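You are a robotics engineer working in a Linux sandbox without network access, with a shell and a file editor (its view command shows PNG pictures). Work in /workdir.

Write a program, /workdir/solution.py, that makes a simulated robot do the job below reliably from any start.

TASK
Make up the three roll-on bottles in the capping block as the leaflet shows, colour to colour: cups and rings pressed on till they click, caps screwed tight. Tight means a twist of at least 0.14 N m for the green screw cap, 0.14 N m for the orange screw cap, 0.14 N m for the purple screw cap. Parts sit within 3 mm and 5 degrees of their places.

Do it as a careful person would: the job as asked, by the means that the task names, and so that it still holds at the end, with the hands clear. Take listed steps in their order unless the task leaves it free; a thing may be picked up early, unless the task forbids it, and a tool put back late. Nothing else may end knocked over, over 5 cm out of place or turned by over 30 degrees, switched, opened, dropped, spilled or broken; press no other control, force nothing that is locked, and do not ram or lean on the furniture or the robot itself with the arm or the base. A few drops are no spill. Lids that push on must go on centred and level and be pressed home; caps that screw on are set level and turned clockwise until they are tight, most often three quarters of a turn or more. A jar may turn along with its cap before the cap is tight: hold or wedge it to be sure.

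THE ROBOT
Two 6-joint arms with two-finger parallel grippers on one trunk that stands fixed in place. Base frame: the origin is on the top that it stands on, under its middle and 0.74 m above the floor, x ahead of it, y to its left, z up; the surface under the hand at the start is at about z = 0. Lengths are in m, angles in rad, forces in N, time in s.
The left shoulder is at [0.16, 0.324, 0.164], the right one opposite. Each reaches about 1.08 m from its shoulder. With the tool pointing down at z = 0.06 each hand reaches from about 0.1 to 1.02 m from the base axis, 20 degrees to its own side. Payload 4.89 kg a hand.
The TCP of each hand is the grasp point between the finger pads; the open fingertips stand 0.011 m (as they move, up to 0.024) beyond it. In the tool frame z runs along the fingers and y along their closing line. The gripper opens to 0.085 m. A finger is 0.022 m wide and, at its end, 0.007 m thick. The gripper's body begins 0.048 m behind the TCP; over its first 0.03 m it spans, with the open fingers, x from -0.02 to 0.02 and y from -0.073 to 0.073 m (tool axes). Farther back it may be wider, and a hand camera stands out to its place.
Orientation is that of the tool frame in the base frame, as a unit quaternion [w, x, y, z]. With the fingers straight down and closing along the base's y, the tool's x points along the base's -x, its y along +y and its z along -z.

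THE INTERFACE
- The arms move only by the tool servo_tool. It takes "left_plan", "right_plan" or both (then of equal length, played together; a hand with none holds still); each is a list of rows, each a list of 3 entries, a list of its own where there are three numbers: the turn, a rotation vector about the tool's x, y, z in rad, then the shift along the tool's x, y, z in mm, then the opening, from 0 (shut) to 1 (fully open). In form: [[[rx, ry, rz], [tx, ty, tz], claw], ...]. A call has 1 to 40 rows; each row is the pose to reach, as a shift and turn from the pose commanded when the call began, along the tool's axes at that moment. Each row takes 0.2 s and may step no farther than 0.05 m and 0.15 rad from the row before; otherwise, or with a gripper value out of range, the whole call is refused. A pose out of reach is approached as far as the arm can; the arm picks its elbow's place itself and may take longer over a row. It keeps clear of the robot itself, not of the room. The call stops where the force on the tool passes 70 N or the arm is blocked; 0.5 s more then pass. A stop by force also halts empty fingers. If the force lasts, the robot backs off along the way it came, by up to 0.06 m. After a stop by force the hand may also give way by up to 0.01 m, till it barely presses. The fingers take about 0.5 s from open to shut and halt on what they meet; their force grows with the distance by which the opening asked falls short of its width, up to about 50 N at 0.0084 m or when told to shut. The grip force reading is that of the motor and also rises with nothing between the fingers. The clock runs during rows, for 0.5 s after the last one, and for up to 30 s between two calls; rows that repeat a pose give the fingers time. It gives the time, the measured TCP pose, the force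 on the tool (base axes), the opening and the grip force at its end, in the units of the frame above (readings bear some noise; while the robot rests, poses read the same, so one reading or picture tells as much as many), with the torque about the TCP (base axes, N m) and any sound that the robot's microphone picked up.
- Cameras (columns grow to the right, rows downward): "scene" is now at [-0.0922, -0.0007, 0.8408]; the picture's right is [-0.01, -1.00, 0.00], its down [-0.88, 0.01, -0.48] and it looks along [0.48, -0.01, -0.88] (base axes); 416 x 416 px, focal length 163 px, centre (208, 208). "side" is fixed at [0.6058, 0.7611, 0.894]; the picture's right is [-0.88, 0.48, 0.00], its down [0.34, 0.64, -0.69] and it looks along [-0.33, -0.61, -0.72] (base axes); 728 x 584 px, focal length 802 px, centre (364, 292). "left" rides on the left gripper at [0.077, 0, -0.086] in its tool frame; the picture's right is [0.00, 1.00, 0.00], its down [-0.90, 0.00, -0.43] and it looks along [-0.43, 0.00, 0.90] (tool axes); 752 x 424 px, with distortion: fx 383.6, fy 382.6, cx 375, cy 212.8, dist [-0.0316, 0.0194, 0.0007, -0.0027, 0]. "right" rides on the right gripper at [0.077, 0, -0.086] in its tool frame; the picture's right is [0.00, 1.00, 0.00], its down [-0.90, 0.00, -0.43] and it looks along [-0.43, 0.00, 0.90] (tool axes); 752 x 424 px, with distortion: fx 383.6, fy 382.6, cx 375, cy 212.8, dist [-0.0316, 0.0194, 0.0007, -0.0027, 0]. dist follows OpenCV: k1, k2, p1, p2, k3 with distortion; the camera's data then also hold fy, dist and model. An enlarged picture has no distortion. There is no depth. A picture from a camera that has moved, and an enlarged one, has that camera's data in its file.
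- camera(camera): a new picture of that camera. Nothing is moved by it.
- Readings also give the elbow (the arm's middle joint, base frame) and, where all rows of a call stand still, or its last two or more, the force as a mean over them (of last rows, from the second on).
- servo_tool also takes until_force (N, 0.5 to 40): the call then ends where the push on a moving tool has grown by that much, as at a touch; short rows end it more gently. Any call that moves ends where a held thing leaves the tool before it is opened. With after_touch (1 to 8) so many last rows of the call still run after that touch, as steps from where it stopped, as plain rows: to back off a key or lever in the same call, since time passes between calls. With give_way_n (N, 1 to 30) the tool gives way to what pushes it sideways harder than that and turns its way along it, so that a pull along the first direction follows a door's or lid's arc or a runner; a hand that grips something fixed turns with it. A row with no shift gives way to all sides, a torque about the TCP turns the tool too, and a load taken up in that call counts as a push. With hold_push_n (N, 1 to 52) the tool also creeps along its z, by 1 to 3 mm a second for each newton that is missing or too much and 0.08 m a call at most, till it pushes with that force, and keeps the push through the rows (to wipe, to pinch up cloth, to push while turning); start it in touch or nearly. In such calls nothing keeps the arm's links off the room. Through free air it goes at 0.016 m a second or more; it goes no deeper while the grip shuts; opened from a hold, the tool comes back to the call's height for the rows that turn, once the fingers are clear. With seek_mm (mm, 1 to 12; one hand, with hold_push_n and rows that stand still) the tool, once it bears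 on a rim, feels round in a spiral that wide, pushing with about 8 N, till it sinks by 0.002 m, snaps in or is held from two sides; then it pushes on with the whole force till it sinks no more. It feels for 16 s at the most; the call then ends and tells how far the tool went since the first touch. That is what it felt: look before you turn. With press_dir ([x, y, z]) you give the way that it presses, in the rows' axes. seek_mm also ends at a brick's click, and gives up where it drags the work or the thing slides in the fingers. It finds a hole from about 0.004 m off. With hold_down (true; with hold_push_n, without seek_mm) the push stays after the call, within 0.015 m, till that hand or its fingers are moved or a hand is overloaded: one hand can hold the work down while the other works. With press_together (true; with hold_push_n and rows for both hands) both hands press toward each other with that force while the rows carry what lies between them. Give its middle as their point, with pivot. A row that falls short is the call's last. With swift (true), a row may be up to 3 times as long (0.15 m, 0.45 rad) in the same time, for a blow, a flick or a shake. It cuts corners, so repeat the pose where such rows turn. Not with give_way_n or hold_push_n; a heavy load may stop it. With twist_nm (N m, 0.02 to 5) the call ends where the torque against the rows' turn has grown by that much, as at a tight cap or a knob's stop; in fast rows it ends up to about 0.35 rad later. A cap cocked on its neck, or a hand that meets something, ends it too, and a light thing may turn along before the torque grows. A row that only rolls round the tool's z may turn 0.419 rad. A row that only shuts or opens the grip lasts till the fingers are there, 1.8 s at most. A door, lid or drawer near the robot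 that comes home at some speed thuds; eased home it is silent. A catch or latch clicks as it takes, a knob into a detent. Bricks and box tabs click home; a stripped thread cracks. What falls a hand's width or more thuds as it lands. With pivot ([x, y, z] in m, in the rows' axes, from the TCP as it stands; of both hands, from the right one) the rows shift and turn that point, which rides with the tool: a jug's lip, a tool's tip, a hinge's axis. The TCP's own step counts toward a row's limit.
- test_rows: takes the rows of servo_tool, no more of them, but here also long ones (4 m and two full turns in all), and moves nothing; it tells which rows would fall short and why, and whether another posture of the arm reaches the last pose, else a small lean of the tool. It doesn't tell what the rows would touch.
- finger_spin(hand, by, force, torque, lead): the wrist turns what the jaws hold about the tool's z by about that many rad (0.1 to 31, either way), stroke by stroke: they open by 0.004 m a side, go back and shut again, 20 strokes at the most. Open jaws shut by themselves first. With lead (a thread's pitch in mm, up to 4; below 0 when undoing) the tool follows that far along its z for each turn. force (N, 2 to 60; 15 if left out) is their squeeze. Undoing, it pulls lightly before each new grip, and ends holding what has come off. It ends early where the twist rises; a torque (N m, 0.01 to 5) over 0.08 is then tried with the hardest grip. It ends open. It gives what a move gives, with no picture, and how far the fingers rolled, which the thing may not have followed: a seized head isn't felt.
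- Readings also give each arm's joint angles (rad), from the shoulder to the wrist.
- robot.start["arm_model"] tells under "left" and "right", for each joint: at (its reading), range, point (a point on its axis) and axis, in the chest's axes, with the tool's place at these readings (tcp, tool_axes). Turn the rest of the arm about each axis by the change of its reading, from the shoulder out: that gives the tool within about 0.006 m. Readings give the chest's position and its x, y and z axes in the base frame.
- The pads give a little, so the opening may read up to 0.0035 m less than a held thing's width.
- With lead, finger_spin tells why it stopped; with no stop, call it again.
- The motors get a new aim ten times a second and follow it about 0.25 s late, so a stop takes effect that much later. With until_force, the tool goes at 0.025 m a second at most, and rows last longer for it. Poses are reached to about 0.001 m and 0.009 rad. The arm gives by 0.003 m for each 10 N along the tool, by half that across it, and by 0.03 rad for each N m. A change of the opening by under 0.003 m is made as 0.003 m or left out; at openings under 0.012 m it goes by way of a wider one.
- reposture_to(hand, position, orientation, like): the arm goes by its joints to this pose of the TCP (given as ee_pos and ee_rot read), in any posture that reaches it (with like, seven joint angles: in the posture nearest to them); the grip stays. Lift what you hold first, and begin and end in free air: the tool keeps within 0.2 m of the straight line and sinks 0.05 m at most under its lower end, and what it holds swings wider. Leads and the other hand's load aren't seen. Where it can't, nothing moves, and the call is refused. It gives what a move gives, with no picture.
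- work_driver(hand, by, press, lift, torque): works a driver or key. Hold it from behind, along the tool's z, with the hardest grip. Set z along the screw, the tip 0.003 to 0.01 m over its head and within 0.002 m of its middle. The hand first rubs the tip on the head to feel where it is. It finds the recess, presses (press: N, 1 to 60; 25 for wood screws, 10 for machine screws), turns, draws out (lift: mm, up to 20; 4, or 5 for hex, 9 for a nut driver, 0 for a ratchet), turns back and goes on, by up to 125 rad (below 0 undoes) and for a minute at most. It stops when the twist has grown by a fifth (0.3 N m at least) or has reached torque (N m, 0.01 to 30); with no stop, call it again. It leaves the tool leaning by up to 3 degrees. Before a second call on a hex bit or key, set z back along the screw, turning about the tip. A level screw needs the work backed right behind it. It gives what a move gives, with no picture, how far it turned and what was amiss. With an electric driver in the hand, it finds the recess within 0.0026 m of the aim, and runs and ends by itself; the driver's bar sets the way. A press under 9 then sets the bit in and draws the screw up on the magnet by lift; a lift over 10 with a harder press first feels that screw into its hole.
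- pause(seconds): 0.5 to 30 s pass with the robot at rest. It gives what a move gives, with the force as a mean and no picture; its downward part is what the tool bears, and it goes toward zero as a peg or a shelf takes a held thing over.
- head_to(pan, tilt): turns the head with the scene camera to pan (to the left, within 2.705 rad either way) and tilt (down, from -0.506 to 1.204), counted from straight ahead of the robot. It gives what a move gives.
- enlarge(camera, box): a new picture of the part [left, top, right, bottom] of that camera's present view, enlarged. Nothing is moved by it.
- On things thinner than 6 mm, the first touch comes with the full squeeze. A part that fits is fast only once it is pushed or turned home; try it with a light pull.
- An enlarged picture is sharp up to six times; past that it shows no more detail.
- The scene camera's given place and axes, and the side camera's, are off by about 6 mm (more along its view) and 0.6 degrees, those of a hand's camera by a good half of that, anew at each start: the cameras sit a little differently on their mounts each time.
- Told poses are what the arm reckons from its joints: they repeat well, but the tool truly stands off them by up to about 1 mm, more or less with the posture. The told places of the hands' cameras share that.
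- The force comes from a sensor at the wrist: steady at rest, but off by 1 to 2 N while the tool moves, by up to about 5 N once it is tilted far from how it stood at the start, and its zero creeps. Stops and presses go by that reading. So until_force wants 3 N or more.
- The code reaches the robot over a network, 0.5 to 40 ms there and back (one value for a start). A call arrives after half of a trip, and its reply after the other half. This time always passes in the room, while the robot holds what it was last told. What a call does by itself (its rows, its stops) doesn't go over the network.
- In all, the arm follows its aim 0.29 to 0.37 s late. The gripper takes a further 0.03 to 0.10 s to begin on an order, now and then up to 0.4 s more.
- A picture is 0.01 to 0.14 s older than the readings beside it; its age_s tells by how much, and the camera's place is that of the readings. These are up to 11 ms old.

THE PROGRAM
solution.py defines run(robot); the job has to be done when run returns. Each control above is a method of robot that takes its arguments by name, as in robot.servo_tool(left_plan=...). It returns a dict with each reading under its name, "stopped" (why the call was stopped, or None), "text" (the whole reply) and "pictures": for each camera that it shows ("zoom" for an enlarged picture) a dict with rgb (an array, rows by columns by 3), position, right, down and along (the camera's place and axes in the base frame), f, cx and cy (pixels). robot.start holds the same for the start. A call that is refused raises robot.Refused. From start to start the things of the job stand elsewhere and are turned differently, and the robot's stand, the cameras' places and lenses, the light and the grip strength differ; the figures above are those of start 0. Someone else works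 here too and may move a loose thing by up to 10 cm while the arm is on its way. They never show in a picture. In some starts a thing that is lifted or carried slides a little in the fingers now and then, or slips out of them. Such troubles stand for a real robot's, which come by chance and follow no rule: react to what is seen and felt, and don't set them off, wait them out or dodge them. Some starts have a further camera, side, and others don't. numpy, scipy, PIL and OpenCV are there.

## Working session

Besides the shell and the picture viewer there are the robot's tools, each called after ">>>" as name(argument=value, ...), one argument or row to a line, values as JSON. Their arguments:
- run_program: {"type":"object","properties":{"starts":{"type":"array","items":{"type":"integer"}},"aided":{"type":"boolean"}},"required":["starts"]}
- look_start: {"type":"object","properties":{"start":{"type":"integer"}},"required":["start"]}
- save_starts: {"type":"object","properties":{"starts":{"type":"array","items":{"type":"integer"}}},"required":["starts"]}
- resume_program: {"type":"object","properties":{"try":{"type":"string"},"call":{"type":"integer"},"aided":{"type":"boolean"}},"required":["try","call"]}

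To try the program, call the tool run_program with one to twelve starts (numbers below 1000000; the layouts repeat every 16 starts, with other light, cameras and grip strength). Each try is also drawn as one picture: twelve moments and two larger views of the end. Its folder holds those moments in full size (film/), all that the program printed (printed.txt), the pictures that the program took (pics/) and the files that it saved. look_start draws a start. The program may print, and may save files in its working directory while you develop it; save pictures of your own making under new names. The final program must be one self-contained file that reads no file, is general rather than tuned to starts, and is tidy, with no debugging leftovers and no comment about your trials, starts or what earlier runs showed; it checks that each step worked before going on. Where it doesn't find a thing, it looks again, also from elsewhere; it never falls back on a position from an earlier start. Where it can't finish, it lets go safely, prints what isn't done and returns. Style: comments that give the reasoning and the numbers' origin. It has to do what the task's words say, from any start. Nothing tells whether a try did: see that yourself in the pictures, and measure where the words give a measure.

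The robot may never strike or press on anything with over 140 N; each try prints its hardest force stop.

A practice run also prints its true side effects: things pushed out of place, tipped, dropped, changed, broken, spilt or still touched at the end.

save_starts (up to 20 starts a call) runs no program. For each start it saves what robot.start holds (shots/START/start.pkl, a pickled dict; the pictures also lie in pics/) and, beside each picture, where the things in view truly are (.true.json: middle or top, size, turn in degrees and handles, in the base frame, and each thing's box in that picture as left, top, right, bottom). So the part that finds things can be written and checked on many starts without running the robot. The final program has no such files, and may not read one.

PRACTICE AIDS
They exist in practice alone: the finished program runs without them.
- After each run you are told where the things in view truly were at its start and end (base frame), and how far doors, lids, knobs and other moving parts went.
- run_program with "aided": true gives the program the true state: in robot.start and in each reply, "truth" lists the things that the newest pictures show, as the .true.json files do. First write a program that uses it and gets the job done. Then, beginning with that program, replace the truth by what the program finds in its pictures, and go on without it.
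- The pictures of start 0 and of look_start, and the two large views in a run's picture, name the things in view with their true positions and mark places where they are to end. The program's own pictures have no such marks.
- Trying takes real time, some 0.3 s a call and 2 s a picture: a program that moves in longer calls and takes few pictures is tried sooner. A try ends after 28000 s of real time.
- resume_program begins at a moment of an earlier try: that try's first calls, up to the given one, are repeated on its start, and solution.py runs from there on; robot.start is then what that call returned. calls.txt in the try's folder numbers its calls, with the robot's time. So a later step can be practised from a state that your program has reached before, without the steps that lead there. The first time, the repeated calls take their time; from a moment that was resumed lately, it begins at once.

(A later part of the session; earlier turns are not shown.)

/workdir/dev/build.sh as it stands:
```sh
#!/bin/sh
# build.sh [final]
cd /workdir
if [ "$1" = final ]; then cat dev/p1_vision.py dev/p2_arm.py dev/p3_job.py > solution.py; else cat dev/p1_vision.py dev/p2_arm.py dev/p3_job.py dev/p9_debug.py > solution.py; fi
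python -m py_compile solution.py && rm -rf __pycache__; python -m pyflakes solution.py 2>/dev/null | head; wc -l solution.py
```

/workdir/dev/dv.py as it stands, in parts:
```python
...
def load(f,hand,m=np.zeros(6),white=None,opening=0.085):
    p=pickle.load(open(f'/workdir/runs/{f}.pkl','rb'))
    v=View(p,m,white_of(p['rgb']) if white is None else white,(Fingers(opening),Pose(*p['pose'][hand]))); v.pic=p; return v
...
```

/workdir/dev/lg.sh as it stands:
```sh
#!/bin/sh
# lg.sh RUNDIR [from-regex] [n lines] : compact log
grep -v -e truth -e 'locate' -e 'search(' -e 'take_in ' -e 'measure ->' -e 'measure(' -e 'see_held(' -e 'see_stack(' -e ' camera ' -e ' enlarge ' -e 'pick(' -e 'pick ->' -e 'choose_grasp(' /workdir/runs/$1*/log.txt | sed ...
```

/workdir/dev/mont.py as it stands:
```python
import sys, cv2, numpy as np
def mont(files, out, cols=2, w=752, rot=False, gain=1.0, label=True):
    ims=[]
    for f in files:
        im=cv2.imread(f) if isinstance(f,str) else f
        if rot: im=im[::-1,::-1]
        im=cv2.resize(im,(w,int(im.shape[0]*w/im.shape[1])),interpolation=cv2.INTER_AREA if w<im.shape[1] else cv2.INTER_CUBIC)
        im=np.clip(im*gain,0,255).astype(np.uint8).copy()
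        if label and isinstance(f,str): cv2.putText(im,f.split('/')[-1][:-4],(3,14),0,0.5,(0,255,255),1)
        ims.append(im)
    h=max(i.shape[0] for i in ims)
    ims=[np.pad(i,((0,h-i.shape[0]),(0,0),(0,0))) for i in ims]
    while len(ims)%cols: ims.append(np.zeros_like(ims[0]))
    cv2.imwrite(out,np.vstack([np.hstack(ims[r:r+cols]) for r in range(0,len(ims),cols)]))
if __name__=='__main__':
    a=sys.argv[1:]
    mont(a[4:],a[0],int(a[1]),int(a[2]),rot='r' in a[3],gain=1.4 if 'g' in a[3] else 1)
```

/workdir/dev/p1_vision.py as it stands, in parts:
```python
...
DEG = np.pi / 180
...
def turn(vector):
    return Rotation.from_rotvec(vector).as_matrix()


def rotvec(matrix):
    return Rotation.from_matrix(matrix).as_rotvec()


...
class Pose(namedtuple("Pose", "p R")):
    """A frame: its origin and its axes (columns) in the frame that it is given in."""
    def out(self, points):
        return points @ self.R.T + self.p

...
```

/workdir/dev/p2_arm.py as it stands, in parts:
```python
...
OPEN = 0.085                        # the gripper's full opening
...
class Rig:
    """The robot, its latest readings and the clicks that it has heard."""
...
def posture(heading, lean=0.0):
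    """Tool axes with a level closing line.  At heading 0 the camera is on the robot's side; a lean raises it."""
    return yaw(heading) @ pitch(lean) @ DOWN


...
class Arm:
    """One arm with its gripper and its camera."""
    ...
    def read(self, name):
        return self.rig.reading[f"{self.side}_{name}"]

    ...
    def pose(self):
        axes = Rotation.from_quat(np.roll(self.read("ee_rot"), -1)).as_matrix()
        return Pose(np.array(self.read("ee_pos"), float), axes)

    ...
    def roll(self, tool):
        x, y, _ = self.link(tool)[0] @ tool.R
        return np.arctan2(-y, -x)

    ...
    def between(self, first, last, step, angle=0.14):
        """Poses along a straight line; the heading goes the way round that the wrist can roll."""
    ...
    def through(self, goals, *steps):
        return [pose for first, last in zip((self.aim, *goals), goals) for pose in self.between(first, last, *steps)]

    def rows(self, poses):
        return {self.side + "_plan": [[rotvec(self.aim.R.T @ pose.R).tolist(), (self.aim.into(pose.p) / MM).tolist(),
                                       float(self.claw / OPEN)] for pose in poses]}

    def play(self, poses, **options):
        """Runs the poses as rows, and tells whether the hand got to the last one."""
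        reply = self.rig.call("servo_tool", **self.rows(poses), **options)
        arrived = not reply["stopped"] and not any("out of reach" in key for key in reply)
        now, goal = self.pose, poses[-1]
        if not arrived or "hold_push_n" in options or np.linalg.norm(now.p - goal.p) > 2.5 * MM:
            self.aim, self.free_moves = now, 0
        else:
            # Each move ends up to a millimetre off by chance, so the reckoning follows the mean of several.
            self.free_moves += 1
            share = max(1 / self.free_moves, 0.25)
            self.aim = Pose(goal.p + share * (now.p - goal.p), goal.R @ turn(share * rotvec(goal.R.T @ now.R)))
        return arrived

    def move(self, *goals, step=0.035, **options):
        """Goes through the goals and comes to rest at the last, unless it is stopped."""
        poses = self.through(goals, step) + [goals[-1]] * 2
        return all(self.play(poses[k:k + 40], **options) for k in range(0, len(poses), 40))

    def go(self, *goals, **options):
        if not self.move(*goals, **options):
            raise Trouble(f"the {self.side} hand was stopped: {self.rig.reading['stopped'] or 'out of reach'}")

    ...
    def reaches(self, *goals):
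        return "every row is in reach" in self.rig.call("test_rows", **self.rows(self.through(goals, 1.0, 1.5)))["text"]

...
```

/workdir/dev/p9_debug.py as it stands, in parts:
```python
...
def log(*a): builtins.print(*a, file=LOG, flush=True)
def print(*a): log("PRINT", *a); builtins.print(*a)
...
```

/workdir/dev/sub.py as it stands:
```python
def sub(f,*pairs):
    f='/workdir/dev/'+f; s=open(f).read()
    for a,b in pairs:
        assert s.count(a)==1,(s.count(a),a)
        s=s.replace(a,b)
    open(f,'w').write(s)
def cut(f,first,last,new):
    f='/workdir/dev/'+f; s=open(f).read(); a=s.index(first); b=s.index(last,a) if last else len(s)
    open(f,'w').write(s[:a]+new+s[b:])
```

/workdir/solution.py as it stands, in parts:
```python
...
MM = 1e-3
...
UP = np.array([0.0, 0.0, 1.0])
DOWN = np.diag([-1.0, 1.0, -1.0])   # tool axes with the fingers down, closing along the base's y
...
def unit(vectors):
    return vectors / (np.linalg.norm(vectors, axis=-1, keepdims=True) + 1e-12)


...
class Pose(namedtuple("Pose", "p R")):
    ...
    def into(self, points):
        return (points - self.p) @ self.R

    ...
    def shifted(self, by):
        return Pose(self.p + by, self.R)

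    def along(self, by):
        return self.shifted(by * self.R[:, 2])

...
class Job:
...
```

```bash
cd /workdir && W=210 sh dev/lg.sh 021_start61 "FORCED" 62
```

```text
FORCED DROP bottle purple u=0.16 odd=False [430.1 252.9 176.6] h=177.3 lean=[ 0.1 -0. ]
#39 l t=83/95 n=4 [430.3 253. 176.8] h=-3 l=0 F=[0.5, 0.6, 0.3] Tz=-0.01 op=62.5 g=0.1 {'heard': 'thud, thud'}
#40 l t=85/96 n=4 [430.2 252.9 216.5] h=-3 l=0 F=[-0.1, 0.1, -0.1] Tz=-0.01 op=62.5 g=0.0 
#41 l t=86/97 n=3 [430.2 252.9 216.5] h=-3 l=0 F=[0.1, 0.2, -0.1] Tz=-0.01 op=41.6 g=0.1 
PRINT purple bottle: forced drop
regroup()
#42 r t=89/98 n=0 [ 315.1 -310.5 290. ] h=-0 l=15 F=[0.0, 0.0, -0.8] Tz=0.01 op=85.1 g=0.1 {'seconds': 2} 
#43 l t=90/99 n=3 [430.2 252.9 216.4] h=-3 l=0 F=[-0.1, 0.0, -0.1] Tz=-0.01 op=51.7 g=0.2 
#44 l t=91/100 n=3 [430.1 252.9 250.2] h=-3 l=0 F=[-0.3, 0.7, 0.0] Tz=0.0 op=51.7 g=0.1 
recognise view45 purple ['bottle', 'cup'] -> [<purple bottle [389.7 266.1 23.3] h=174.0 lean=[ -8.8 -83.3] mid=[350.1 270.2 27.6] tilt=84 s=0.51>] [26.1s]
GONE <purple cup [354.4 252.8 8. ] h=0.0  mid=[354.4 252.8 18. ] tilt=0 s=1.09>
NEW <purple bottle [389.7 266.1 23.3] h=174.0 lean=[ -8.8 -83.3] mid=[350.1 270.2 27.6] tilt=84 s=0.51 ?>
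fit_part(bottle, purple)
in_place(left, bottle, purple)
inspect(left, purple)
#46 l t=107/134 n=21 [ 344.2 -129. 145.3] h=-0 l=-0 F=[-0.4, 0.0, 0.7] Tz=0.01 op=51.7 g=0.0 
find view47 ['bottle'] -> fit([ 343.9 -128.8 14. ] h=0.2  agree=0.05) moved [0.5 0.2 0. ] [1.2s]
see_stack -> False [1.2s]
in_place -> False [8.8s]
examine(left, <purple bottle [389.7 266.1 23.3] h=174.0 lean=[ -8.8 -83.3] mid=[350.1 270.2 27.6] tilt=84 s=0.51 ?>)
choose_grasp -> R(h=-0,lean=0) [6.7s]
#49 l t=114/145 n=18 [349.8 270.6 126.4] h=-0 l=-0 F=[-0.1, 0.4, 0.9] Tz=0.0 op=85.1 g=0.0 
recognise view50 purple ['bottle', 'cup'] -> [<purple bottle [391. 265.4 25.4] h=157.8 lean=[ -9.8 -89.1] mid=[351.3 269.8 25.7] tilt=90 s=0.98>] [42.8s]
NEW <purple bottle [391. 265.4 25.4] h=157.8 lean=[ -9.8 -89.1] mid=[351.3 269.8 25.7] tilt=90 s=0.98 ?>
recognise view51 purple ['bottle'] -> [<purple bottle [391.2 265.4 25.5] h=154.8 lean=[ -9.8 -89.3] mid=[351.4 269.8 25.6] tilt=90 s=0.92>] [64.8s]
take(left, <purple bottle [391.2 265.4 25.5] h=154.8 lean=[ -9.8 -89.3] mid=[351.4 269.8 25.6] tilt=90 s=0.92>)
choose_grasp -> R(h=-6,lean=0) [11.6s]
#53 l t=160/275 n=6 [333.8 271.5 96.5] h=-6 l=0 F=[-0.5, -0.1, 0.1] Tz=0.01 op=61.2 g=0.0 
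recognise view54 purple ['cup'] -> [] [0.0s]
find view55 ['bottle'] -> fit([390.8 265.5 25.5] h=-178.3 lean=[ -9.9 -89.1] agree=0.70) moved [-0.3 0.1 0. ] [1.3s]
#56 l t=162/280 n=3 [334.7 271.9 80.9] h=-7 l=-0 F=[-0.6, 0.1, 0.8] Tz=0.01 op=61.2 g=0.0 
#57 l t=165/281 n=11 [334.4 271.8 35.8] h=-7 l=-0 F=[-0.2, 0.0, 0.7] Tz=0.02 op=61.2 g=0.2 uf6 
find view58 ['bottle'] -> fit([391.3 265.5 25.4] h=-20.0 lean=[ 9.8 89.2] agree=0.62) moved [0. 0. 0.1] [1.1s]
#59 l t=167/286 n=3 [333.9 271.4 36.1] h=-7 l=-0 F=[-0.5, -0.1, 0.7] Tz=0.01 op=44.9 g=12.8 
#60 l t=169/288 n=5 [334.2 272. 56. ] h=-7 l=-0 F=[-0.1, 0.1, -0.3] Tz=-0.01 op=44.9 g=11.8 
set_down(left, -0.00122)
#61 test_rows left hand would fall short: row 6, 7 (row 6: the arm would meet the other arm; short by 0.02 m and 0
#62 test_rows left hand would fall short: row 5, 6 (row 5: the arm would meet the other arm; short by 0.012 m and 
#63 test_rows left hand would fall short: row 5, 6 (row 5: the arm would meet the other arm; short by 0.024 m and 
#64 test_rows left hand would fall short: row 5, 6 (row 5: the arm would meet the other arm; short by 0.018 m and 
#65 test_rows left hand would fall short: row 5, 6 (row 5: the arm would meet the other arm; short by 0.013 m and 
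#66 test_rows left hand would fall short: row 5, 6 (row 5: the arm would meet the other arm; short by 0.022 m and 
#67 test_rows left hand would fall short: row 5, 6 (row 5: the arm would meet the other arm; short by 0.018 m and 
#68 test_rows left hand would fall short: row 4, 5, 6 (row 4: the arm would meet the other arm; short by 0.003 m a
#69 test_rows left hand would fall short: row 5, 6 (row 5: the arm would meet the other arm; short by 0.022 m and 
#70 test_rows left hand would fall short: row 4, 5, 6 (row 4: the arm would meet the other arm; short by 0.007 m a
#71 test_rows left hand would fall short: row 4, 5, 6 (row 4: the arm would meet the other arm; short by 0.002 m a
#72 test_rows left hand would fall short: row 4, 5, 6 (row 4: the arm would meet the other arm; short by 0.008 m a
#73 test_rows left hand would fall short: row 5, 6, 7 (row 5: the arm would meet the other arm; short by 0.005 m a
#74 test_rows left hand would fall short: row 6, 7 (row 6: the arm would meet the other arm; short by 0.001 m and 
#75 test_rows left hand would fall short: row 4, 5, 6 (row 4: the arm would meet the other arm; short by 0.003 m a
#76 test_rows left hand would fall short: row 4, 5, 6 (row 4: the arm would meet the other arm; short by 0.009 m a
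#77 test_rows left hand would fall short: row 5, 6 (row 5: the arm would meet the other arm; short by 0.008 m and 
#78 test_rows left hand would fall short: row 4, 5, 6 (row 4: the arm would meet the other arm; short by 0.01 m an
#79 test_rows left hand would fall short: row 5, 6 (row 5: the arm would meet the other arm; short by 0.004 m and 
#80 test_rows left hand would fall short: row 4, 5, 6 (row 4: the arm would meet the other arm; short by 0.005 m a
#81 test_rows left hand would fall short: row 5, 6 (row 5: the arm would meet the other arm; short by 0.014 m and 
#82 test_rows left hand would fall short: row 4, 5, 6 (row 4: the arm would meet the other arm; short by 0.013 m a
#83 test_rows left hand would fall short: row 5, 6 (row 5: the arm would meet the other arm; short by 0.011 m and 
#84 test_rows left hand would fall short: row 4, 5, 6 (row 4: the arm would meet the robot's body; short by 0.001 
#85 test_rows left hand would fall short: row 4, 5, 6 (row 4: the arm would meet the other arm; short by 0.006 m a
#86 test_rows left hand would fall short: row 5, 6 (row 5: the arm would meet the other arm; short by 0.019 m and 
```

```bash
cd /workdir && sed -i "s/-e 'choose_grasp('/-e 'choose_grasp(' -e \"\${X:-test_rows}\"/" dev/lg.sh && W=260 sh dev/lg.sh 021_start61 "set_down" 16; grep -c test_rows runs/021_start61/log.txt; grep test_rows runs/021_*/log.txt | sed 's/.*(row [0-9]*: //; s/;.*//' | sort | uniq -c | sort -rn | head; cat runs/021_start61/calls.txt | sed -n '112,125p' | cut -c1-200; python - <<'E'
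import pickle
s=pickle.load(open('/workdir/shots/13/start.pkl','rb'))
import numpy as np; np.set_printoptions(suppress=True,precision=3)
for h in ('left','right'):
    m=s['arm_model'][h]
    for k in m: print(h,k,np.array(m[k]).round(3).tolist())
print(s['chest position'])
E
```

```text
set_down(left, -0.00122)
#104 l t=179/315 n=18 [180.4 -8.1 52.1] h=105 l=-0 F=[0.0, 0.3, -0.8] Tz=0.0 op=44.9 g=12.3 
release(left, 0.04)
#105 l t=182/318 n=23 [180.4 -8.2 28. ] h=105 l=-0 F=[0.2, 0.4, 1.0] Tz=0.0 op=45.1 g=12.3 uf5 {row 15 (left hand): touch
#106 l t=184/319 n=3 [180.4 -8.2 28. ] h=105 l=-0 F=[0.0, 0.4, 0.6] Tz=0.0 op=61.2 g=0.0 
#107 l t=186/320 n=8 [180.5 -8.3 77.8] h=105 l=-0 F=[-0.5, -0.1, -0.1] Tz=-0.02 op=61.2 g=0.0 
examine(left, <purple bottle [165.2 47.5 17.2] h=121.8 lean=[-86.6 -23.5] mid=[175.7 8.9 17. ] tilt=90 s=0.92 ?>)
choose_grasp -> R(h=-0,lean=0) [6.7s]
#109 l t=193/329 n=19 [175.3 9.3 115.4] h=0 l=-0 F=[-0.3, -0.1, 0.1] Tz=0.0 op=85.1 g=0.0 
recognise view110 purple ['bottle', 'cup'] -> [<purple bottle [163. 47.8 17.3] h=43.4 lean=[-86.3 -25.2] mid=[174.2 9.4 17.2] tilt=90 s=0.70>] [40.6s]
NEW <purple bottle [163. 47.8 17.3] h=43.4 lean=[-86.3 -25.2] mid=[174.2 9.4 17.2] tilt=90 s=0.70 ?>
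recognise view111 purple ['bottle'] -> [<purple bottle [163. 47.8 17.7] h=71.7 lean=[-86.1 -25.1] mid=[174.2 9.4 17.4] tilt=90 s=0.79>] [85.3s]
take(left, <purple bottle [163. 47.8 17.7] h=71.7 lean=[-86.1 -25.1] mid=[174.2 9.4 17.4] tilt=90 s=0.79>)
choose_grasp -> R(h=-74,lean=55) [15.3s]
#113 l t=242/481 n=22 [193.1 -52.6 115.4] h=-60 l=45 F=[-1.7, 0.3, 0.5] Tz=-0.07 op=61.2 g=0.1 {'left hand out of reach, approached as far as the arm can': 'row 16 (row 16: the arm would meet the other arm; short by 0.005 m and 0.105 rad)'}
PRINT purple bottle: the left hand was stopped: out of reach
42
    465 joint 6 at its end (1 is at the shoulder)
    405 the arm would meet the other arm
    223 the arm would meet the robot's body
112 237.9 s test_rows
113 242.1 s servo_tool
114 243.5 s servo_tool
115 244.4 s servo_tool
116 244.4 s camera
117 245.6 s servo_tool
118 247.1 s servo_tool
119 247.9 s servo_tool
120 247.9 s camera
121 249.2 s servo_tool
122 250.4 s servo_tool
123 251.3 s servo_tool
124 251.3 s camera
125 252.5 s servo_tool
left at [-0.686, -0.223, 0.0, 1.839, 1.617, 1.569, -0.685]
left range [[-2.967, 2.967], [-1.658, 1.955], [0.0, 0.0], [0.035, 2.862], [-1.152, 4.765], [-2.967, 2.967], [-3.054, 3.054]]
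left point [[0.06, 0.42, 0.0], [0.147, 0.313, 0.0], [0.147, 0.313, 0.0], [-0.008, 0.355, 0.414], [0.295, 0.603, 0.397], [0.375, 0.505, 0.397], [0.453, 0.568, 0.297]]
left axis [[0.0, 0.0, -1.0], [-0.634, 0.774, 0.0], [0.0, 0.0, 0.0], [-0.634, 0.774, 0.0], [0.634, -0.774, 0.0], [0.774, 0.634, 0.0], [-0.001, 0.001, 1.0]]Traceback (most recent call last):
  File "<stdin>", line 6, in <module>
numpy._core._exceptions._UFuncOutputCastingError: Cannot cast ufunc 'multiply' output from dtype('float64') to dtype('bool') with casting rule 'same_kind'
```

View /workdir/runs/021_start61/film.png

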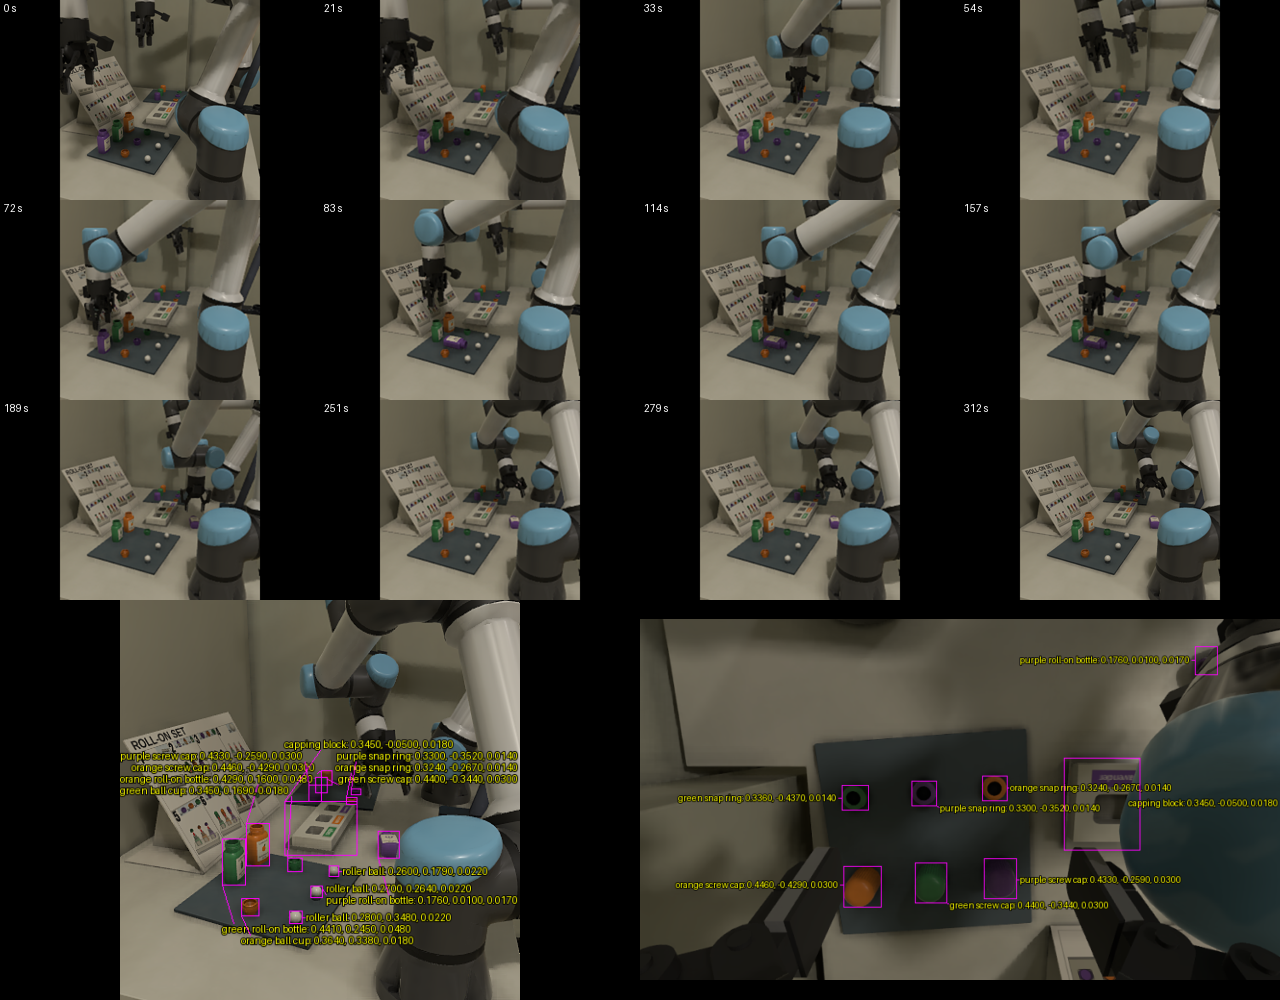

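```bash
cd /workdir && cat > dev/ev.sh <<'E'
#!/bin/sh
# ev.sh RUNDIR from-regex n : events only
grep -E "FORCED|PRINT|choose_grasp ->|set_down|take\(|examine\(|GONE|NEW|stopped|out of reach|heard|release" /workdir/runs/$1*/log.txt | grep -v -e truth -e test_rows | sed -e 's/^ *//' -e 's/  */ /g' -e 's/ j7=.*g=[0-9.]*//' -e 's/\[[-0-9. ]*\] h=[-0-9.]* lean=//' -e "s/'stopped': \"stopped in //" -e 's/the force on the tool changed by as much.*/touch/' -e "s/{'until_force': \([0-9]*\)}/uf\1/" -e 's/hand out of reach, approached as far as the arm can//' | awk -v pat="$2" 'f||$0~pat{f=1;print}' | cut -c1-${W:-170} | head -${3:-100}
E
echo ==48; sh dev/ev.sh 021_start48 "FORCED" 34; echo ...; sh dev/ev.sh 021_start48 "FORCED DROP bottle orange" 12;  echo ...; sh dev/ev.sh 021_start48 "FORCED DROP bottle green" 42
```

```text
==48
FORCED DROP bottle purple u=0.85 odd=True [40.4 8.8]
#57 l t=154/239 n=4 [362.4 -81.8 139.5] h=-78 l=41 {'left ': 'row 2 (row 2: the arm would meet the other arm; short by 0.01 m and 0.0 rad)'}
PRINT purple bottle: forced drop
#61 l t=160/242 n=4 [362.7 -81.7 140.4] h=-78 l=41 {'left ': 'row 1 (row 1: the arm would meet the other arm; short by 0.024 m and 0.0 rad)'}
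NEW <purple bottle [76.9 -3.9] mid=[345.9 -63.4 53.1] tilt=77 s=0.74 ?>
#63 l t=191/415 n=19 [362.7 -81.7 140.3] h=-78 l=41 {'left ': 'row 1 (row 1: the arm would meet the other arm; short by 0.005 m and 0.0 rad)'}
PRINT purple bottle: the left hand was stopped: out of reach
#65 l t=193/416 n=4 [362.7 -81.7 140.3] h=-78 l=41 {'left ': 'row 1 (row 1: the arm would meet the other arm; short by 0.025 m and 0.0 rad)'}
examine(left, <purple bottle [76.9 -3.9] mid=[345.9 -63.4 53.1] tilt=77 s=0.74 ?>)
choose_grasp -> R(h=-0,lean=0) [7.5s]
NEW <purple bottle [77.5 -3.7] mid=[346.1 -63.6 52.4] tilt=78 s=0.76 ?>
take(left, <purple bottle [82. -0.4] mid=[347.6 -62.2 49.4] tilt=82 s=0.30>)
choose_grasp -> R(h=-90,lean=0) [15.6s]
set_down(left, -0.002066)
release(left, 0.04)
#87 l t=289/873 n=23 [188.3 -61.5 34.9] h=-45 l=0 uf5 {row 21 (left hand): touch
examine(left, <purple bottle [54.3 53.6] mid=[175.4 -48.5 16.6] tilt=76 s=0.30 ?>)
choose_grasp -> R(h=-0,lean=0) [7.6s]
NEW <purple bottle [68. 58.8] mid=[178.7 -42.5 16.3] tilt=90 s=0.72 ?>
take(left, <purple bottle [68. 58.6] mid=[178.8 -42.6 16. ] tilt=90 s=0.70>)
choose_grasp -> R(h=-49,lean=0) [13.4s]
set_down(left, -0.001131)
release(left, 0.04)
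#127 l t=366/1040 n=23 [179.6 -33.2 27.4] h=75 l=-0 uf5 {row 16 (left hand): touch
examine(left, <purple bottle [-86.6 22.9] mid=[175.3 -49.7 16.4] tilt=90 s=0.70 ?>)
choose_grasp -> R(h=-0,lean=0) [7.2s]
NEW <purple bottle [-86.8 23.9] mid=[175.2 -49.8 16.7] tilt=90 s=0.90 ?>
take(left, <purple bottle [-86.1 23.4] mid=[175.1 -49.7 16. ] tilt=89 s=0.77>)
choose_grasp -> R(h=75,lean=55) [14.2s]
#135 l t=424/1202 n=22 [195.7 27.3 74.1] h=75 l=55 {'left ': "row 20 (row 20: the arm would meet the robot's body; short by 0.014 m and 0.0 rad)"}
PRINT purple bottle: the left hand was stopped: out of reach
take(left, <purple bottle [-86.1 23.4] mid=[175.1 -49.7 16. ] tilt=89 s=0.77>)
choose_grasp -> R(h=75,lean=55) [1.0s]
#142 l t=438/1214 n=23 [195.6 26.4 73.8] h=75 l=55 {'left ': "row 21 (row 21: the arm would meet the robot's body; short by 0.013 m and 0.0 rad)"}
...
FORCED DROP bottle orange u=0.70 odd=True [27.6 37.3]
PRINT orange bottle: forced drop
NEW <orange bottle [ 7.1 -33.6] mid=[441.1 -17.1 37.1] tilt=146 s=0.21 ?>
examine(left, <orange bottle [ 7.1 -33.6] mid=[441.1 -17.1 37.1] tilt=146 s=0.21 ?>)
choose_grasp -> R(h=-0,lean=0) [5.9s]
NEW <orange bottle [-89.2 -8.8] mid=[431.7 -44.8 16.4] tilt=90 s=0.98 ?>
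take(left, <orange bottle [-88.5 -8.8] mid=[431.5 -44.5 17.6] tilt=89 s=0.81>)
choose_grasp -> R(h=96,lean=55) [16.1s]
#188 l t=595/1590 n=11 [426.1 14.5 48.6] h=95 l=55 uf6 {row 4 (left hand): touch
PRINT orange bottle: the fingers meet something
take(left, <orange bottle [-89.2 -8.3] mid=[431.7 -44.2 17.2] tilt=90 s=0.81>)
choose_grasp -> R(h=95,lean=55) [0.7s]
...
FORCED DROP bottle green u=0.72 odd=True [48.8 23.3]
PRINT green bottle: forced drop
NEW <green bottle [ -7. -89.] mid=[375.4 102.4 16.4] tilt=91 s=0.91 ?>
examine(left, <green bottle [ -7. -89.] mid=[375.4 102.4 16.4] tilt=91 s=0.91 ?>)
choose_grasp -> R(h=75,lean=0) [8.6s]
NEW <green bottle [ 1.6 81.9] mid=[377.3 97.2 18.4] tilt=82 s=0.22 ?>
PRINT green bottle: how it lies can't be made out
NEW <green bottle [ 7.7 89.1] mid=[376.4 100.3 19.9] tilt=89 s=0.20 ?>
examine(left, <green bottle [ 7.7 89.1] mid=[376.4 100.3 19.9] tilt=89 s=0.20 ?>)
choose_grasp -> R(h=-90,lean=0) [9.1s]
NEW <green bottle [-10.1 63.1] mid=[374.9 104.8 26.6] tilt=64 s=0.30 ?>
PRINT green bottle: how it lies can't be made out
NEW <green bottle [ 1.3 86.5] mid=[377. 98.2 19.8] tilt=87 s=0.64 ?>
examine(left, <green bottle [ 1.3 86.5] mid=[377. 98.2 19.8] tilt=87 s=0.64 ?>)
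choose_grasp -> R(h=-90,lean=0) [5.8s]
NEW <green bottle [ 4.8 86.5] mid=[376.6 98.9 19.3] tilt=87 s=0.55 ?>
take(left, <green bottle [ 5.1 84.8] mid=[376.8 99. 19.9] tilt=85 s=0.33>)
choose_grasp -> R(h=-3,lean=0) [14.3s]
set_down(left, 0.0003412)
release(left, 0.04)
#307 l t=1062/2775 n=23 [184.3 26.1 32.9] h=60 l=0 uf5 {row 16 (left hand): touch
examine(left, <green bottle [ 77.3 -45.4] mid=[175.4 10.9 20.9] tilt=90 s=0.33 ?>)
choose_grasp -> R(h=-90,lean=0) [5.0s]
NEW <green bottle [-75.5 48.8] mid=[167.1 15.4 15. ] tilt=90 s=1.04 ?>
take(left, <green bottle [-75.2 49. ] mid=[166.7 16.4 16.9] tilt=90 s=0.99>)
choose_grasp -> R(h=57,lean=5) [13.2s]
set_down(left, 0.08859)
release(left, 0.04)
#336 l t=1160/2903 n=23 [185.3 27.2 28. ] h=60 l=5 uf5 {row 16 (left hand): touch
examine(left, <green bottle [-77.5 45.1] mid=[175.7 10.7 16.4] tilt=90 s=0.99 ?>)
choose_grasp -> R(h=-90,lean=0) [4.9s]
GONE <purple bottle [-86.1 23.4] mid=[175.1 -49.7 16. ] tilt=89 s=0.77>
NEW <green bottle [-76.9 44.7] mid=[175.4 11.7 17.5] tilt=89 s=0.94 ?>
NEW <purple bottle [-80.8 38.7] mid=[184.5 -61.2 16.3] tilt=90 s=0.77 ?>
take(left, <green bottle [-77.5 45.3] mid=[175.3 11.2 16.8] tilt=90 s=0.97>)
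choose_grasp -> R(h=60,lean=0) [13.2s]
set_down(left, 0.001003)
release(left, 0.04)
#361 l t=1257/3040 n=23 [183.8 25.1 26.8] h=60 l=0 uf5 {row 16 (left hand): touch
examine(left, <green bottle [-77.5 45.2] mid=[175.4 10.7 16.3] tilt=90 s=0.97 ?>)
choose_grasp -> R(h=-75,lean=0) [4.4s]
NEW <green bottle [-77. 45.] mid=[174.6 10.9 17.2] tilt=89 s=0.96 ?>
```

```bash
cd /workdir && python - <<'E'
import cv2,glob,numpy as np,json,sys
sys.path.insert(0,'dev')
ims=[]
for s in range(16):
    f=glob.glob(f'shots/{s}/pics/*side.png')
    if f: ims.append(cv2.resize(cv2.imread(f[0]),(364,292)))
ims=ims[:8]
while len(ims)%4: ims.append(ims[0]*0)
cv2.imwrite('view/a.png',np.vstack([np.hstack(ims[i:i+4]) for i in range(0,len(ims),4)]))
import pickle
for s in range(0,16,3):
    d=pickle.load(open(f'shots/{s}/start.pkl','rb')); print(s,d['left_ee_pos'],d['right_ee_pos'],d['chest position'])
E
echo ==49; sh dev/ev.sh 021_start49 "FORCED DROP bottle orange" 22; echo ==54;  sh dev/ev.sh 021_start54 "FORCED" 10; grep -m8 test_rows runs/021_start54/log.txt | cut -c1-130;  echo ==58; sh dev/ev.sh 021_start58 "FORCED DROP ring" 10
```

```text
0 [0.4563, 0.6384, 0.2917] [0.4713, 0.0586, 0.2844] [0.0, -0.0001, 0.164]
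3 [0.4797, 0.5499, 0.3058] [0.4661, 0.0897, 0.3006] [0.0, -0.0002, 0.164]
6 [0.3808, 0.5538, 0.265] [0.3867, 0.0362, 0.3316] [-0.0, 0.0, 0.164]
9 [0.4206, 0.4895, 0.3522] [0.4665, 0.0895, 0.3422] [-0.0, -0.0, 0.1641]
12 [0.4472, 0.5837, 0.3334] [0.4741, 0.0183, 0.3291] [0.0001, -0.0001, 0.164]
15 [0.436, 0.6039, 0.2497] [0.3864, 0.0414, 0.3353] [-0.0001, 0.0, 0.1639]
==49
FORCED DROP bottle orange u=0.15 odd=True [41.7 -4.2]
PRINT orange bottle: forced drop
NEW <orange bottle [-79.3 4.1] mid=[405.2 138.4 21.3] tilt=101 s=0.60 ?>
examine(left, <orange bottle [-79.3 4.1] mid=[405.2 138.4 21.3] tilt=101 s=0.60 ?>)
choose_grasp -> R(h=-0,lean=0) [6.2s]
NEW <orange bottle [-79.4 4.3] mid=[405.1 138.8 20.8] tilt=101 s=0.86 ?>
take(left, <orange bottle [-79.4 4.5] mid=[404.7 138.7 21.4] tilt=100 s=0.87>)
choose_grasp -> R(h=-93,lean=0) [11.2s]
set_down(left, -0.003178)
release(left, 0.04)
#136 l t=315/551 n=23 [203.2 -43.1 31.3] h=150 l=-1 uf5 {row 16 (left hand): touch
examine(left, <orange bottle [39.4 68.7] mid=[215.6 -50.2 20.6] tilt=101 s=0.87 ?>)
choose_grasp -> R(h=-45,lean=5) [7.4s]
NEW <orange bottle [-45. -77.6] mid=[215.8 -49.6 16.7] tilt=90 s=0.79 ?>
take(left, <orange bottle [-45. -77.3] mid=[215.6 -49.5 17.1] tilt=89 s=0.70>)
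choose_grasp -> R(h=150,lean=0) [14.3s]
set_down(left, 0.001418)
release(left, 0.04)
#192 l t=414/762 n=23 [200.4 -42. 27.5] h=150 l=0 uf5 {row 16 (left hand): touch
examine(left, <orange bottle [44.6 77.9] mid=[215. -50.4 16.7] tilt=90 s=0.70 ?>)
choose_grasp -> R(h=-45,lean=5) [7.3s]
NEW <orange bottle [-43.8 -78.3] mid=[215.6 -50.2 16.6] tilt=90 s=0.76 ?>
==54
FORCED DROP bottle purple u=0.26 odd=True [49.8 19.3]
#41 l t=86/93 n=3 [412.9 183.6 184.4] h=-69 l=54 {'heard': 'thud'}
PRINT purple bottle: forced drop
GONE <purple cup [ 0. -0.] mid=[330.6 257.5 18. ] tilt=0 s=0.96>
NEW <purple bottle [-60.6 -63.5] mid=[333. 207.7 25.1] tilt=92 s=1.10 ?>
NEW <purple cup [-0. -0.] mid=[226.2 308.1 7.4] tilt=180 s=0.95 ?>
examine(left, <purple bottle [-60.6 -63.5] mid=[333. 207.7 25.1] tilt=92 s=1.10 ?>)
choose_grasp -> R(h=45,lean=0) [10.2s]
GONE <green cup [0. 0.] mid=[323.8 171.9 18. ] tilt=0 s=1.02>
NEW <purple bottle [62. 64.9] mid=[334.2 207.6 24.6] tilt=90 s=0.74 ?>
      #62 test_rows left hand would fall short: row 5, 6 (row 5: joint 6 at its end (1 is at the shoulder); short by 0.0
      #63 test_rows left hand would fall short: row 5, 6 (row 5: joint 6 at its end (1 is at the shoulder); short by 0.0
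      #64 test_rows left hand would fall short: row 4, 5, 6 (row 4: joint 6 at its end (1 is at the shoulder); short by 
      #65 test_rows left hand would fall short: row 4, 5, 6 (row 4: joint 6 at its end (1 is at the shoulder); short by 
      #66 test_rows left hand would fall short: row 5, 6, 7 (row 5: joint 6 at its end (1 is at the shoulder); short by 
      #67 test_rows left hand would fall short: row 5, 6, 7 (row 5: joint 6 at its end (1 is at the shoulder); short by 
      #68 test_rows left hand would fall short: row 4, 5, 6, 7 (row 4: joint 6 at its end (1 is at the shoulder); short 
      #69 test_rows left hand would fall short: row 4, 5, 6, 7 (row 4: joint 6 at its end (1 is at the shoulder); short 
==58
FORCED DROP ring green u=0.82 odd=True [-34.8 24.8]
PRINT green ring: forced drop
NEW <green ring [ 1.5 -3.5] mid=[ 441. -218.7 5.3] tilt=4 s=0.62 ?>
examine(right, <green ring [ 1.5 -3.5] mid=[ 441. -218.7 5.3] tilt=4 s=0.62 ?>)
choose_grasp -> R(h=15,lean=0) [7.3s]
NEW <green ring [-0.4 -1.1] mid=[ 441.1 -218. 4.2] tilt=1 s=0.93 ?>
take(right, <green ring [ 0. -0.] mid=[ 440.8 -218.1 5.1] tilt=0 s=0.81>)
choose_grasp -> R(h=15,lean=0) [10.5s]
#579 r t=1516/2829 n=12 [ 441. -218.3 30. ] h=15 l=-0 uf6 {row 11 (right hand): touch
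PRINT green ring: the fingers meet something
```

View /workdir/view/a.png

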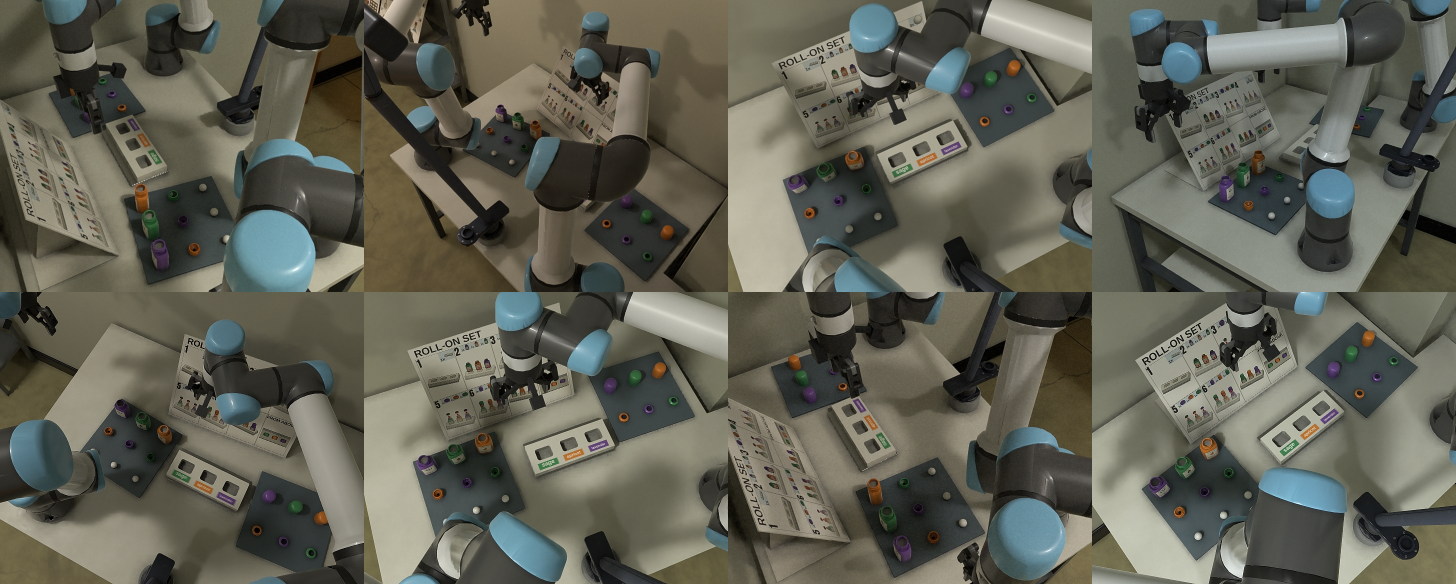

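```bash
cd /workdir && grep -B12 -m1 "joint 6" runs/021_start54/log.txt | grep -v truth | cut -c1-200 | tail -7; grep -h "joint 6" runs/021_start54/log.txt | sed 's/.*short: //; s/(.*short by/ /' | cut -c1-40 | head -8; for d in runs/01[5-8]_* runs/02*; do grep -h -E "^ *(pick|fit_part)\(|left the tool" $d/log.txt | grep -v PRINT | grep -B1 "left the tool" | sed -e 's/^ *//' -e 's/F=.*stopped in//' | cut -c1-110 | tr '\n' ' ' | sed "s|^.|$d &|"; [ -n "$(grep 'left the tool' $d/log.txt)" ] && echo; done
```

```text
        find view59 ['bottle'] -> fit([305.5 234.7  24.4] h=-64.5 lean=[61.5 64.6] agree=0.72) moved [-0.   0.1  0.4] [0.7s]
      measure -> <purple bottle [305.5 234.7  24.4] h=-64.7 lean=[61.5 64.6] mid=[334.5 207.2  25. ] tilt=89 s=0.73> [1.7s]
      #60 l t=211/424 n=3 [318.5 222.5  37.2] h=136 l=15 j7=2.48 F=[0.2, 0.1, 0.5] Tz=0.01 op=44.9 g=17.4  
      #61 l t=213/426 n=5 [317.9 222.6  57.3] h=136 l=15 j7=2.48 F=[0.3, 0.1, -0.9] Tz=-0.02 op=44.9 g=17.3  
    set_down(left, 0.2623)
      #62 test_rows left hand would fall short: row 5, 6 (row 5: joint 6 at its end (1 is at the shoulder); short by 0.0
row 5, 6   0.0
row 5, 6   0.0
row 4, 5, 6   
row 4, 5, 6   
row 5, 6, 7   
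row 5, 6, 7   
row 4, 5, 6, 7 (row 4: joint 6 at its en
row 4, 5, 6, 7 (row 4: joint 6 at its en
runs/016_start1 pick(bottle, orange) #55 l t=108/125 n=5 [411.  200.2  96.7] h=2 l=5 j7=0.25  row 5 (left hand)': 'the held thing left the tool; th 
runs/018_start7 pick(bottle, green) #79 l t=148/211 n=14 [424.2 227.2 153.9] h=7 l=-0 j7=0.27  row 5 (left hand)': 'the held thing left the tool;  
runs/020_start41 pick(bottle, orange) #53 l t=108/136 n=14 [368.3  39.2 139.6] h=1 l=-0 j7=0.64  row 8 (left hand)': 'the held thing left the tool;  
runs/020_start42 pick(bottle, green) #70 l t=139/172 n=12 [391.1  71.1 134.1] h=3 l=0 j7=0.57  row 6 (left hand)': 'the held thing left the tool; t -- pick(ring, purple) #271 r t=565/713 n=5 [ 343.7 -177.9  152.2] h=-0 l=0 j7=0.34  row 2 (right hand)': 'the held thing left the to 
runs/021_start48 pick(bottle, purple) #35 l t=69/81 n=5 [433.4 319.   95.8] h=-6 l=-0 j7=-0.20  row 5 (left hand)': 'the held thing left the tool; t 
runs/021_start54 pick(bottle, purple) #122 l t=219/462 n=4 [318.6 222.5 107.2] h=136 l=15 j7=2.49  row 4 (left hand)': 'the held thing left the tool 
```

```bash
cd /workdir/dev && cat > kin.py <<'E'
from dv import *
exec(open('/workdir/dev/p2_arm.py').read()); exec(open('/workdir/dev/p3_job.py').read())
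S=pickle.load(open('/workdir/shots/13/start.pkl','rb'))
class Rb: start=S
rig=Rig(Rb); ARMS={h:Arm(rig,h) for h in ('left','right')}
def fk(h,q,pts=False):
    m=S['arm_model'][h]; T=Pose(np.zeros(3),np.eye(3)); P=[]
    for a,p,ax,x in zip(m['at'],m['point'],m['axis'],q):
        p=np.array(p); R=turn(np.array(ax)*(x-a)); P.append(T.out(p)); T=T@Pose(p-R@p,R)
    C=Pose(np.array(S['chest position']),np.array(S['chest axes']).T)
    t=C@T@Pose(np.array(m['tcp']),np.array(m['tool_axes']).T)
    return (t,C.out(np.array(P))) if pts else t
def ik(h,goal,q):
    def f(q):
        t=fk(h,q); return np.r_[t.p-goal.p,0.3*rotvec(t.R@goal.R.T)]
    r=least_squares(f,q); return r.x,np.abs(r.fun).max()
def follow(h,poses,q):
    for p in poses: q,e=ik(h,p,q)
    return q,e
if __name__=='__main__':
    for h,arm in ARMS.items():
        q0=np.array(S['arm_model'][h]['at']); print(h,fk(h,q0).p,arm.pose.p,arm.roll(arm.pose),q0[6])
        for hd in range(-180,180,30):
            s=''
            for lean in (55,-35):
                g=Pose(np.array([.19,-.05,.05]),posture(hd*DEG,lean*DEG))
                q,e=follow(h,arm.between(arm.pose,g,0.1,0.4),q0)
                s+=f'  lean {lean}: roll {arm.roll(g):.2f} q {q[[0,1,3,4,5,6]]} e{e*1000:.0f}'
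            print(hd,s)
E
python kin.py
```

```text
left [0.45 0.57 0.32] [0.45 0.57 0.32] -0.6829164224873907 -0.68504
-180   lean 55: roll -1.81 q [ 1.43  0.52  2.24  2.96  2.52 -1.81] e0  lean -35: roll -2.44 q [ 0.8   0.36  1.97  1.88  1.15 -2.44] e0
-150   lean 55: roll -0.99 q [ 1.41  0.52  1.92  1.97  2.44 -0.99] e0  lean -35: roll -1.96 q [ 0.72  0.26  2.2   2.24  1.   -1.96] e0
-120   lean 55: roll -0.52 q [ 1.31  0.64  1.61  1.46  2.19 -0.52] e0  lean -35: roll -1.34 q [ 0.71  0.22  2.42  2.77  0.97 -1.34] e0
-90   lean 55: roll -0.23 q [ 1.18  0.72  1.43  1.23  1.89 -0.23] e0  lean -35: roll -0.66 q [ 0.81  0.27  2.54  3.28  1.16 -0.66] e0
-60   lean 55: roll -0.01 q [ 1.03  0.72  1.42  1.18  1.58 -0.01] e0  lean -35: roll -0.03 q [ 1.01  0.33  2.53  3.47  1.55 -0.03] e0
-30   lean 55: roll 0.21 q [0.87 0.65 1.56 1.28 1.29 0.21] e0  lean -35: roll 0.59 q [1.21 0.34 2.41 3.26 1.94 0.59] e0
0   lean 55: roll 0.47 q [0.72 0.51 1.83 1.52 1.   0.47] e0  lean -35: roll 1.25 q [1.3  0.35 2.24 2.77 2.16 1.24] e0
30   lean 55: roll 0.88 q [0.6  0.36 2.17 1.98 0.74 0.88] e0  lean -35: roll 1.88 q [1.3  0.39 2.02 2.23 2.16 1.88] e0
60   lean 55: roll 1.63 q [0.55 0.35 2.52 2.91 0.61 1.62] e0  lean -35: roll 2.39 q [1.24 0.46 1.82 1.85 2.02 2.39] e0
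90   lean 55: roll 2.51 q [0.66 0.61 2.66 3.99 0.87 2.51] e0  lean -35: roll 2.79 q [1.14 0.51 1.69 1.64 1.81 2.78] e0
120   lean 55: roll 3.12 q [1.   0.68 2.61 4.24 1.54 3.12] e0  lean -35: roll 3.13 q [1.03 0.51 1.68 1.58 1.58 3.13] e0
150   lean 55: roll -2.61 q [ 1.32  0.62  2.44  3.85  2.19 -2.62] e0  lean -35: roll -2.82 q [ 0.91  0.46  1.78  1.66  1.35 -2.82] e0
right [0.39 0.04 0.36] [0.39 0.04 0.36] -0.7126859116469115 0.71105
-180   lean 55: roll 1.88 q [ 1.39  0.44  2.51  3.21  2.51 -1.88] e0  lean -35: roll 2.59 q [ 0.64  0.19  2.19  1.87  1.22 -2.59] e0
-150   lean 55: roll 2.70 q [ 1.21  0.68  2.71  4.22  2.12 -2.7 ] e0  lean -35: roll 2.92 q [ 0.78  0.28  2.04  1.73  1.42 -2.93] e0
-120   lean 55: roll -2.93 q [0.68 0.99 2.9  4.82 1.28 2.93] e0  lean -35: roll -3.05 q [0.93 0.33 1.97 1.69 1.64 3.04] e0
-90   lean 55: roll -2.00 q [0.25 0.65 2.98 3.97 0.65 1.99] e0  lean -35: roll -2.71 q [1.06 0.32 2.   1.77 1.85 2.71] e0
-60   lean 55: roll -1.13 q [0.26 0.08 2.68 2.4  0.66 1.12] e0  lean -35: roll -2.32 q [1.17 0.27 2.11 1.99 2.05 2.32] e0
-30   lean 55: roll -0.65 q [0.39 0.21 2.34 1.84 0.86 0.64] e0  lean -35: roll -1.81 q [1.24 0.21 2.3  2.38 2.17 1.8 ] e0
0   lean 55: roll -0.35 q [0.57 0.37 2.05 1.54 1.11 0.35] e0  lean -35: roll -1.16 q [1.22 0.2  2.51 2.94 2.14 1.15] e0
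30   lean 55: roll -0.14 q [0.76 0.49 1.84 1.38 1.38 0.14] e0  lean -35: roll -0.47 q [1.08 0.22 2.69 3.45 1.88 0.47] e0
60   lean 55: roll 0.06 q [ 0.94  0.54  1.74  1.33  1.66 -0.06] e0  lean -35: roll 0.21 q [ 0.78  0.2   2.81  3.6   1.42 -0.22] e0
90   lean 55: roll 0.27 q [ 1.11  0.53  1.78  1.4   1.94 -0.28] e0  lean -35: roll 0.95 q [ 0.53  0.04  2.8   3.17  1.05 -0.95] e0
120   lean 55: roll 0.56 q [ 1.26  0.46  1.94  1.63  2.22 -0.56] e0  lean -35: roll 1.64 q [ 0.46 -0.02  2.63  2.56  0.96 -1.64] e0
150   lean 55: roll 1.04 q [ 1.37  0.36  2.21  2.15  2.46 -1.04] e0  lean -35: roll 2.18 q [ 0.53  0.07  2.4   2.13  1.05 -2.18] e0
```

```bash
cd /workdir && python - <<'E'
import sys; sys.path.insert(0,'dev')
from sub import *
cut('p2_arm.py','    def rows(self, poses):','    def play(','''    def rows(self, poses):
        rows, last = [], np.zeros(3)
        for pose in poses:
            # Past half a turn, the rotation vector has to go on growing to tell which way round is meant.
            vector = rotvec(self.aim.R.T @ pose.R)
            last = min(vector, vector - 2 * np.pi * unit(vector), key=lambda each: np.linalg.norm(each - last))
            rows.append([last.tolist(), (self.aim.into(pose.p) / MM).tolist(), float(self.claw / OPEN)])
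        return {self.side + "_plan": rows}

''')
E
cat > dev/e21.py <<'E'

def _run(robot):
    job = Job(robot); L, R = job.left, job.right; out = open("map.txt", "w")
    def why(arm, goals, *steps):
        t = robot.test_rows(**arm.rows(arm.through(goals, *steps)[-40:]))["text"]
        return "." if "every row is in reach" in t else "O" if "other arm" in t else "B" if "robot's body" in t else t[t.index("joint ") + 6] if "joint " in t else "?"
    for arm, other, park in ((L, R, [0.315, -0.31, 0.5]), (R, L, [0.345, 0.28, 0.5])):
        arm.go(Pose(np.array([0.345, arm.sign * 0.3, 0.3]), DOWN))
        other.go(Pose(np.array(park), posture(0, 15 * DEG)))
        home = Pose(np.array([0.2, -0.05, 0.2]), posture(-arm.sign * 1.0)); arm.claw = 0.06; arm.go(home)
        for x, y in product((0.17, 0.21), (-0.16, -0.10, -0.05, 0.0, 0.06)):
            a = b = ""
            for h in range(-120, 121, 15):
                g = Pose(np.array([x, y, 0.03]), posture(h * DEG, 55 * DEG)); s = Pose(np.array([x, y, 0.04]), posture(h * DEG, -35 * DEG))
                a += why(arm, [g.along(-0.06), g], 0.05, 0.2); b += why(arm, [s.along(-0.06), s], 0.05, 0.2)
            builtins.print(arm.side, f"{x:.2f} {y:5.2f}", a, b, file=out, flush=True)
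        for h, y in ((-60, -0.05), (-30, -0.05), (-90, -0.05), (75, 0.0)):
            h *= arm.sign
            g = Pose(np.array([0.18, y, 0.045]), posture(h * DEG, 55 * DEG)); s = Pose(np.array([0.18, y, 0.07]), posture(h * DEG, -35 * DEG))
            r = [why(arm, [g.along(-0.06), g], 1.0, 1.5), why(arm, [g.along(-0.06), g], 0.05, 0.2), arm.move(g.along(-0.06), g), arm.move(g.shifted(0.04 * UP), s), arm.move(s.along(-0.05), home)]
            builtins.print(arm.side, h, r, file=out, flush=True)
        arm.go(Pose(home.p, posture(-arm.sign * 1.0 + 2.6))); g = Pose(home.p, posture(-arm.sign * 1.0 - 2.6, 0.3))
        builtins.print("long way", why(arm, [g], 1.0, 1.5), why(arm, [g], 1.0, 0.5), arm.move(g), file=out, flush=True)
        arm.go(home); arm.go(Pose(np.array([0.345, arm.sign * 0.3, 0.3]), DOWN))
E
sh dev/build.sh; cat dev/e21.py >> solution.py
```

```text
1654 solution.py
```

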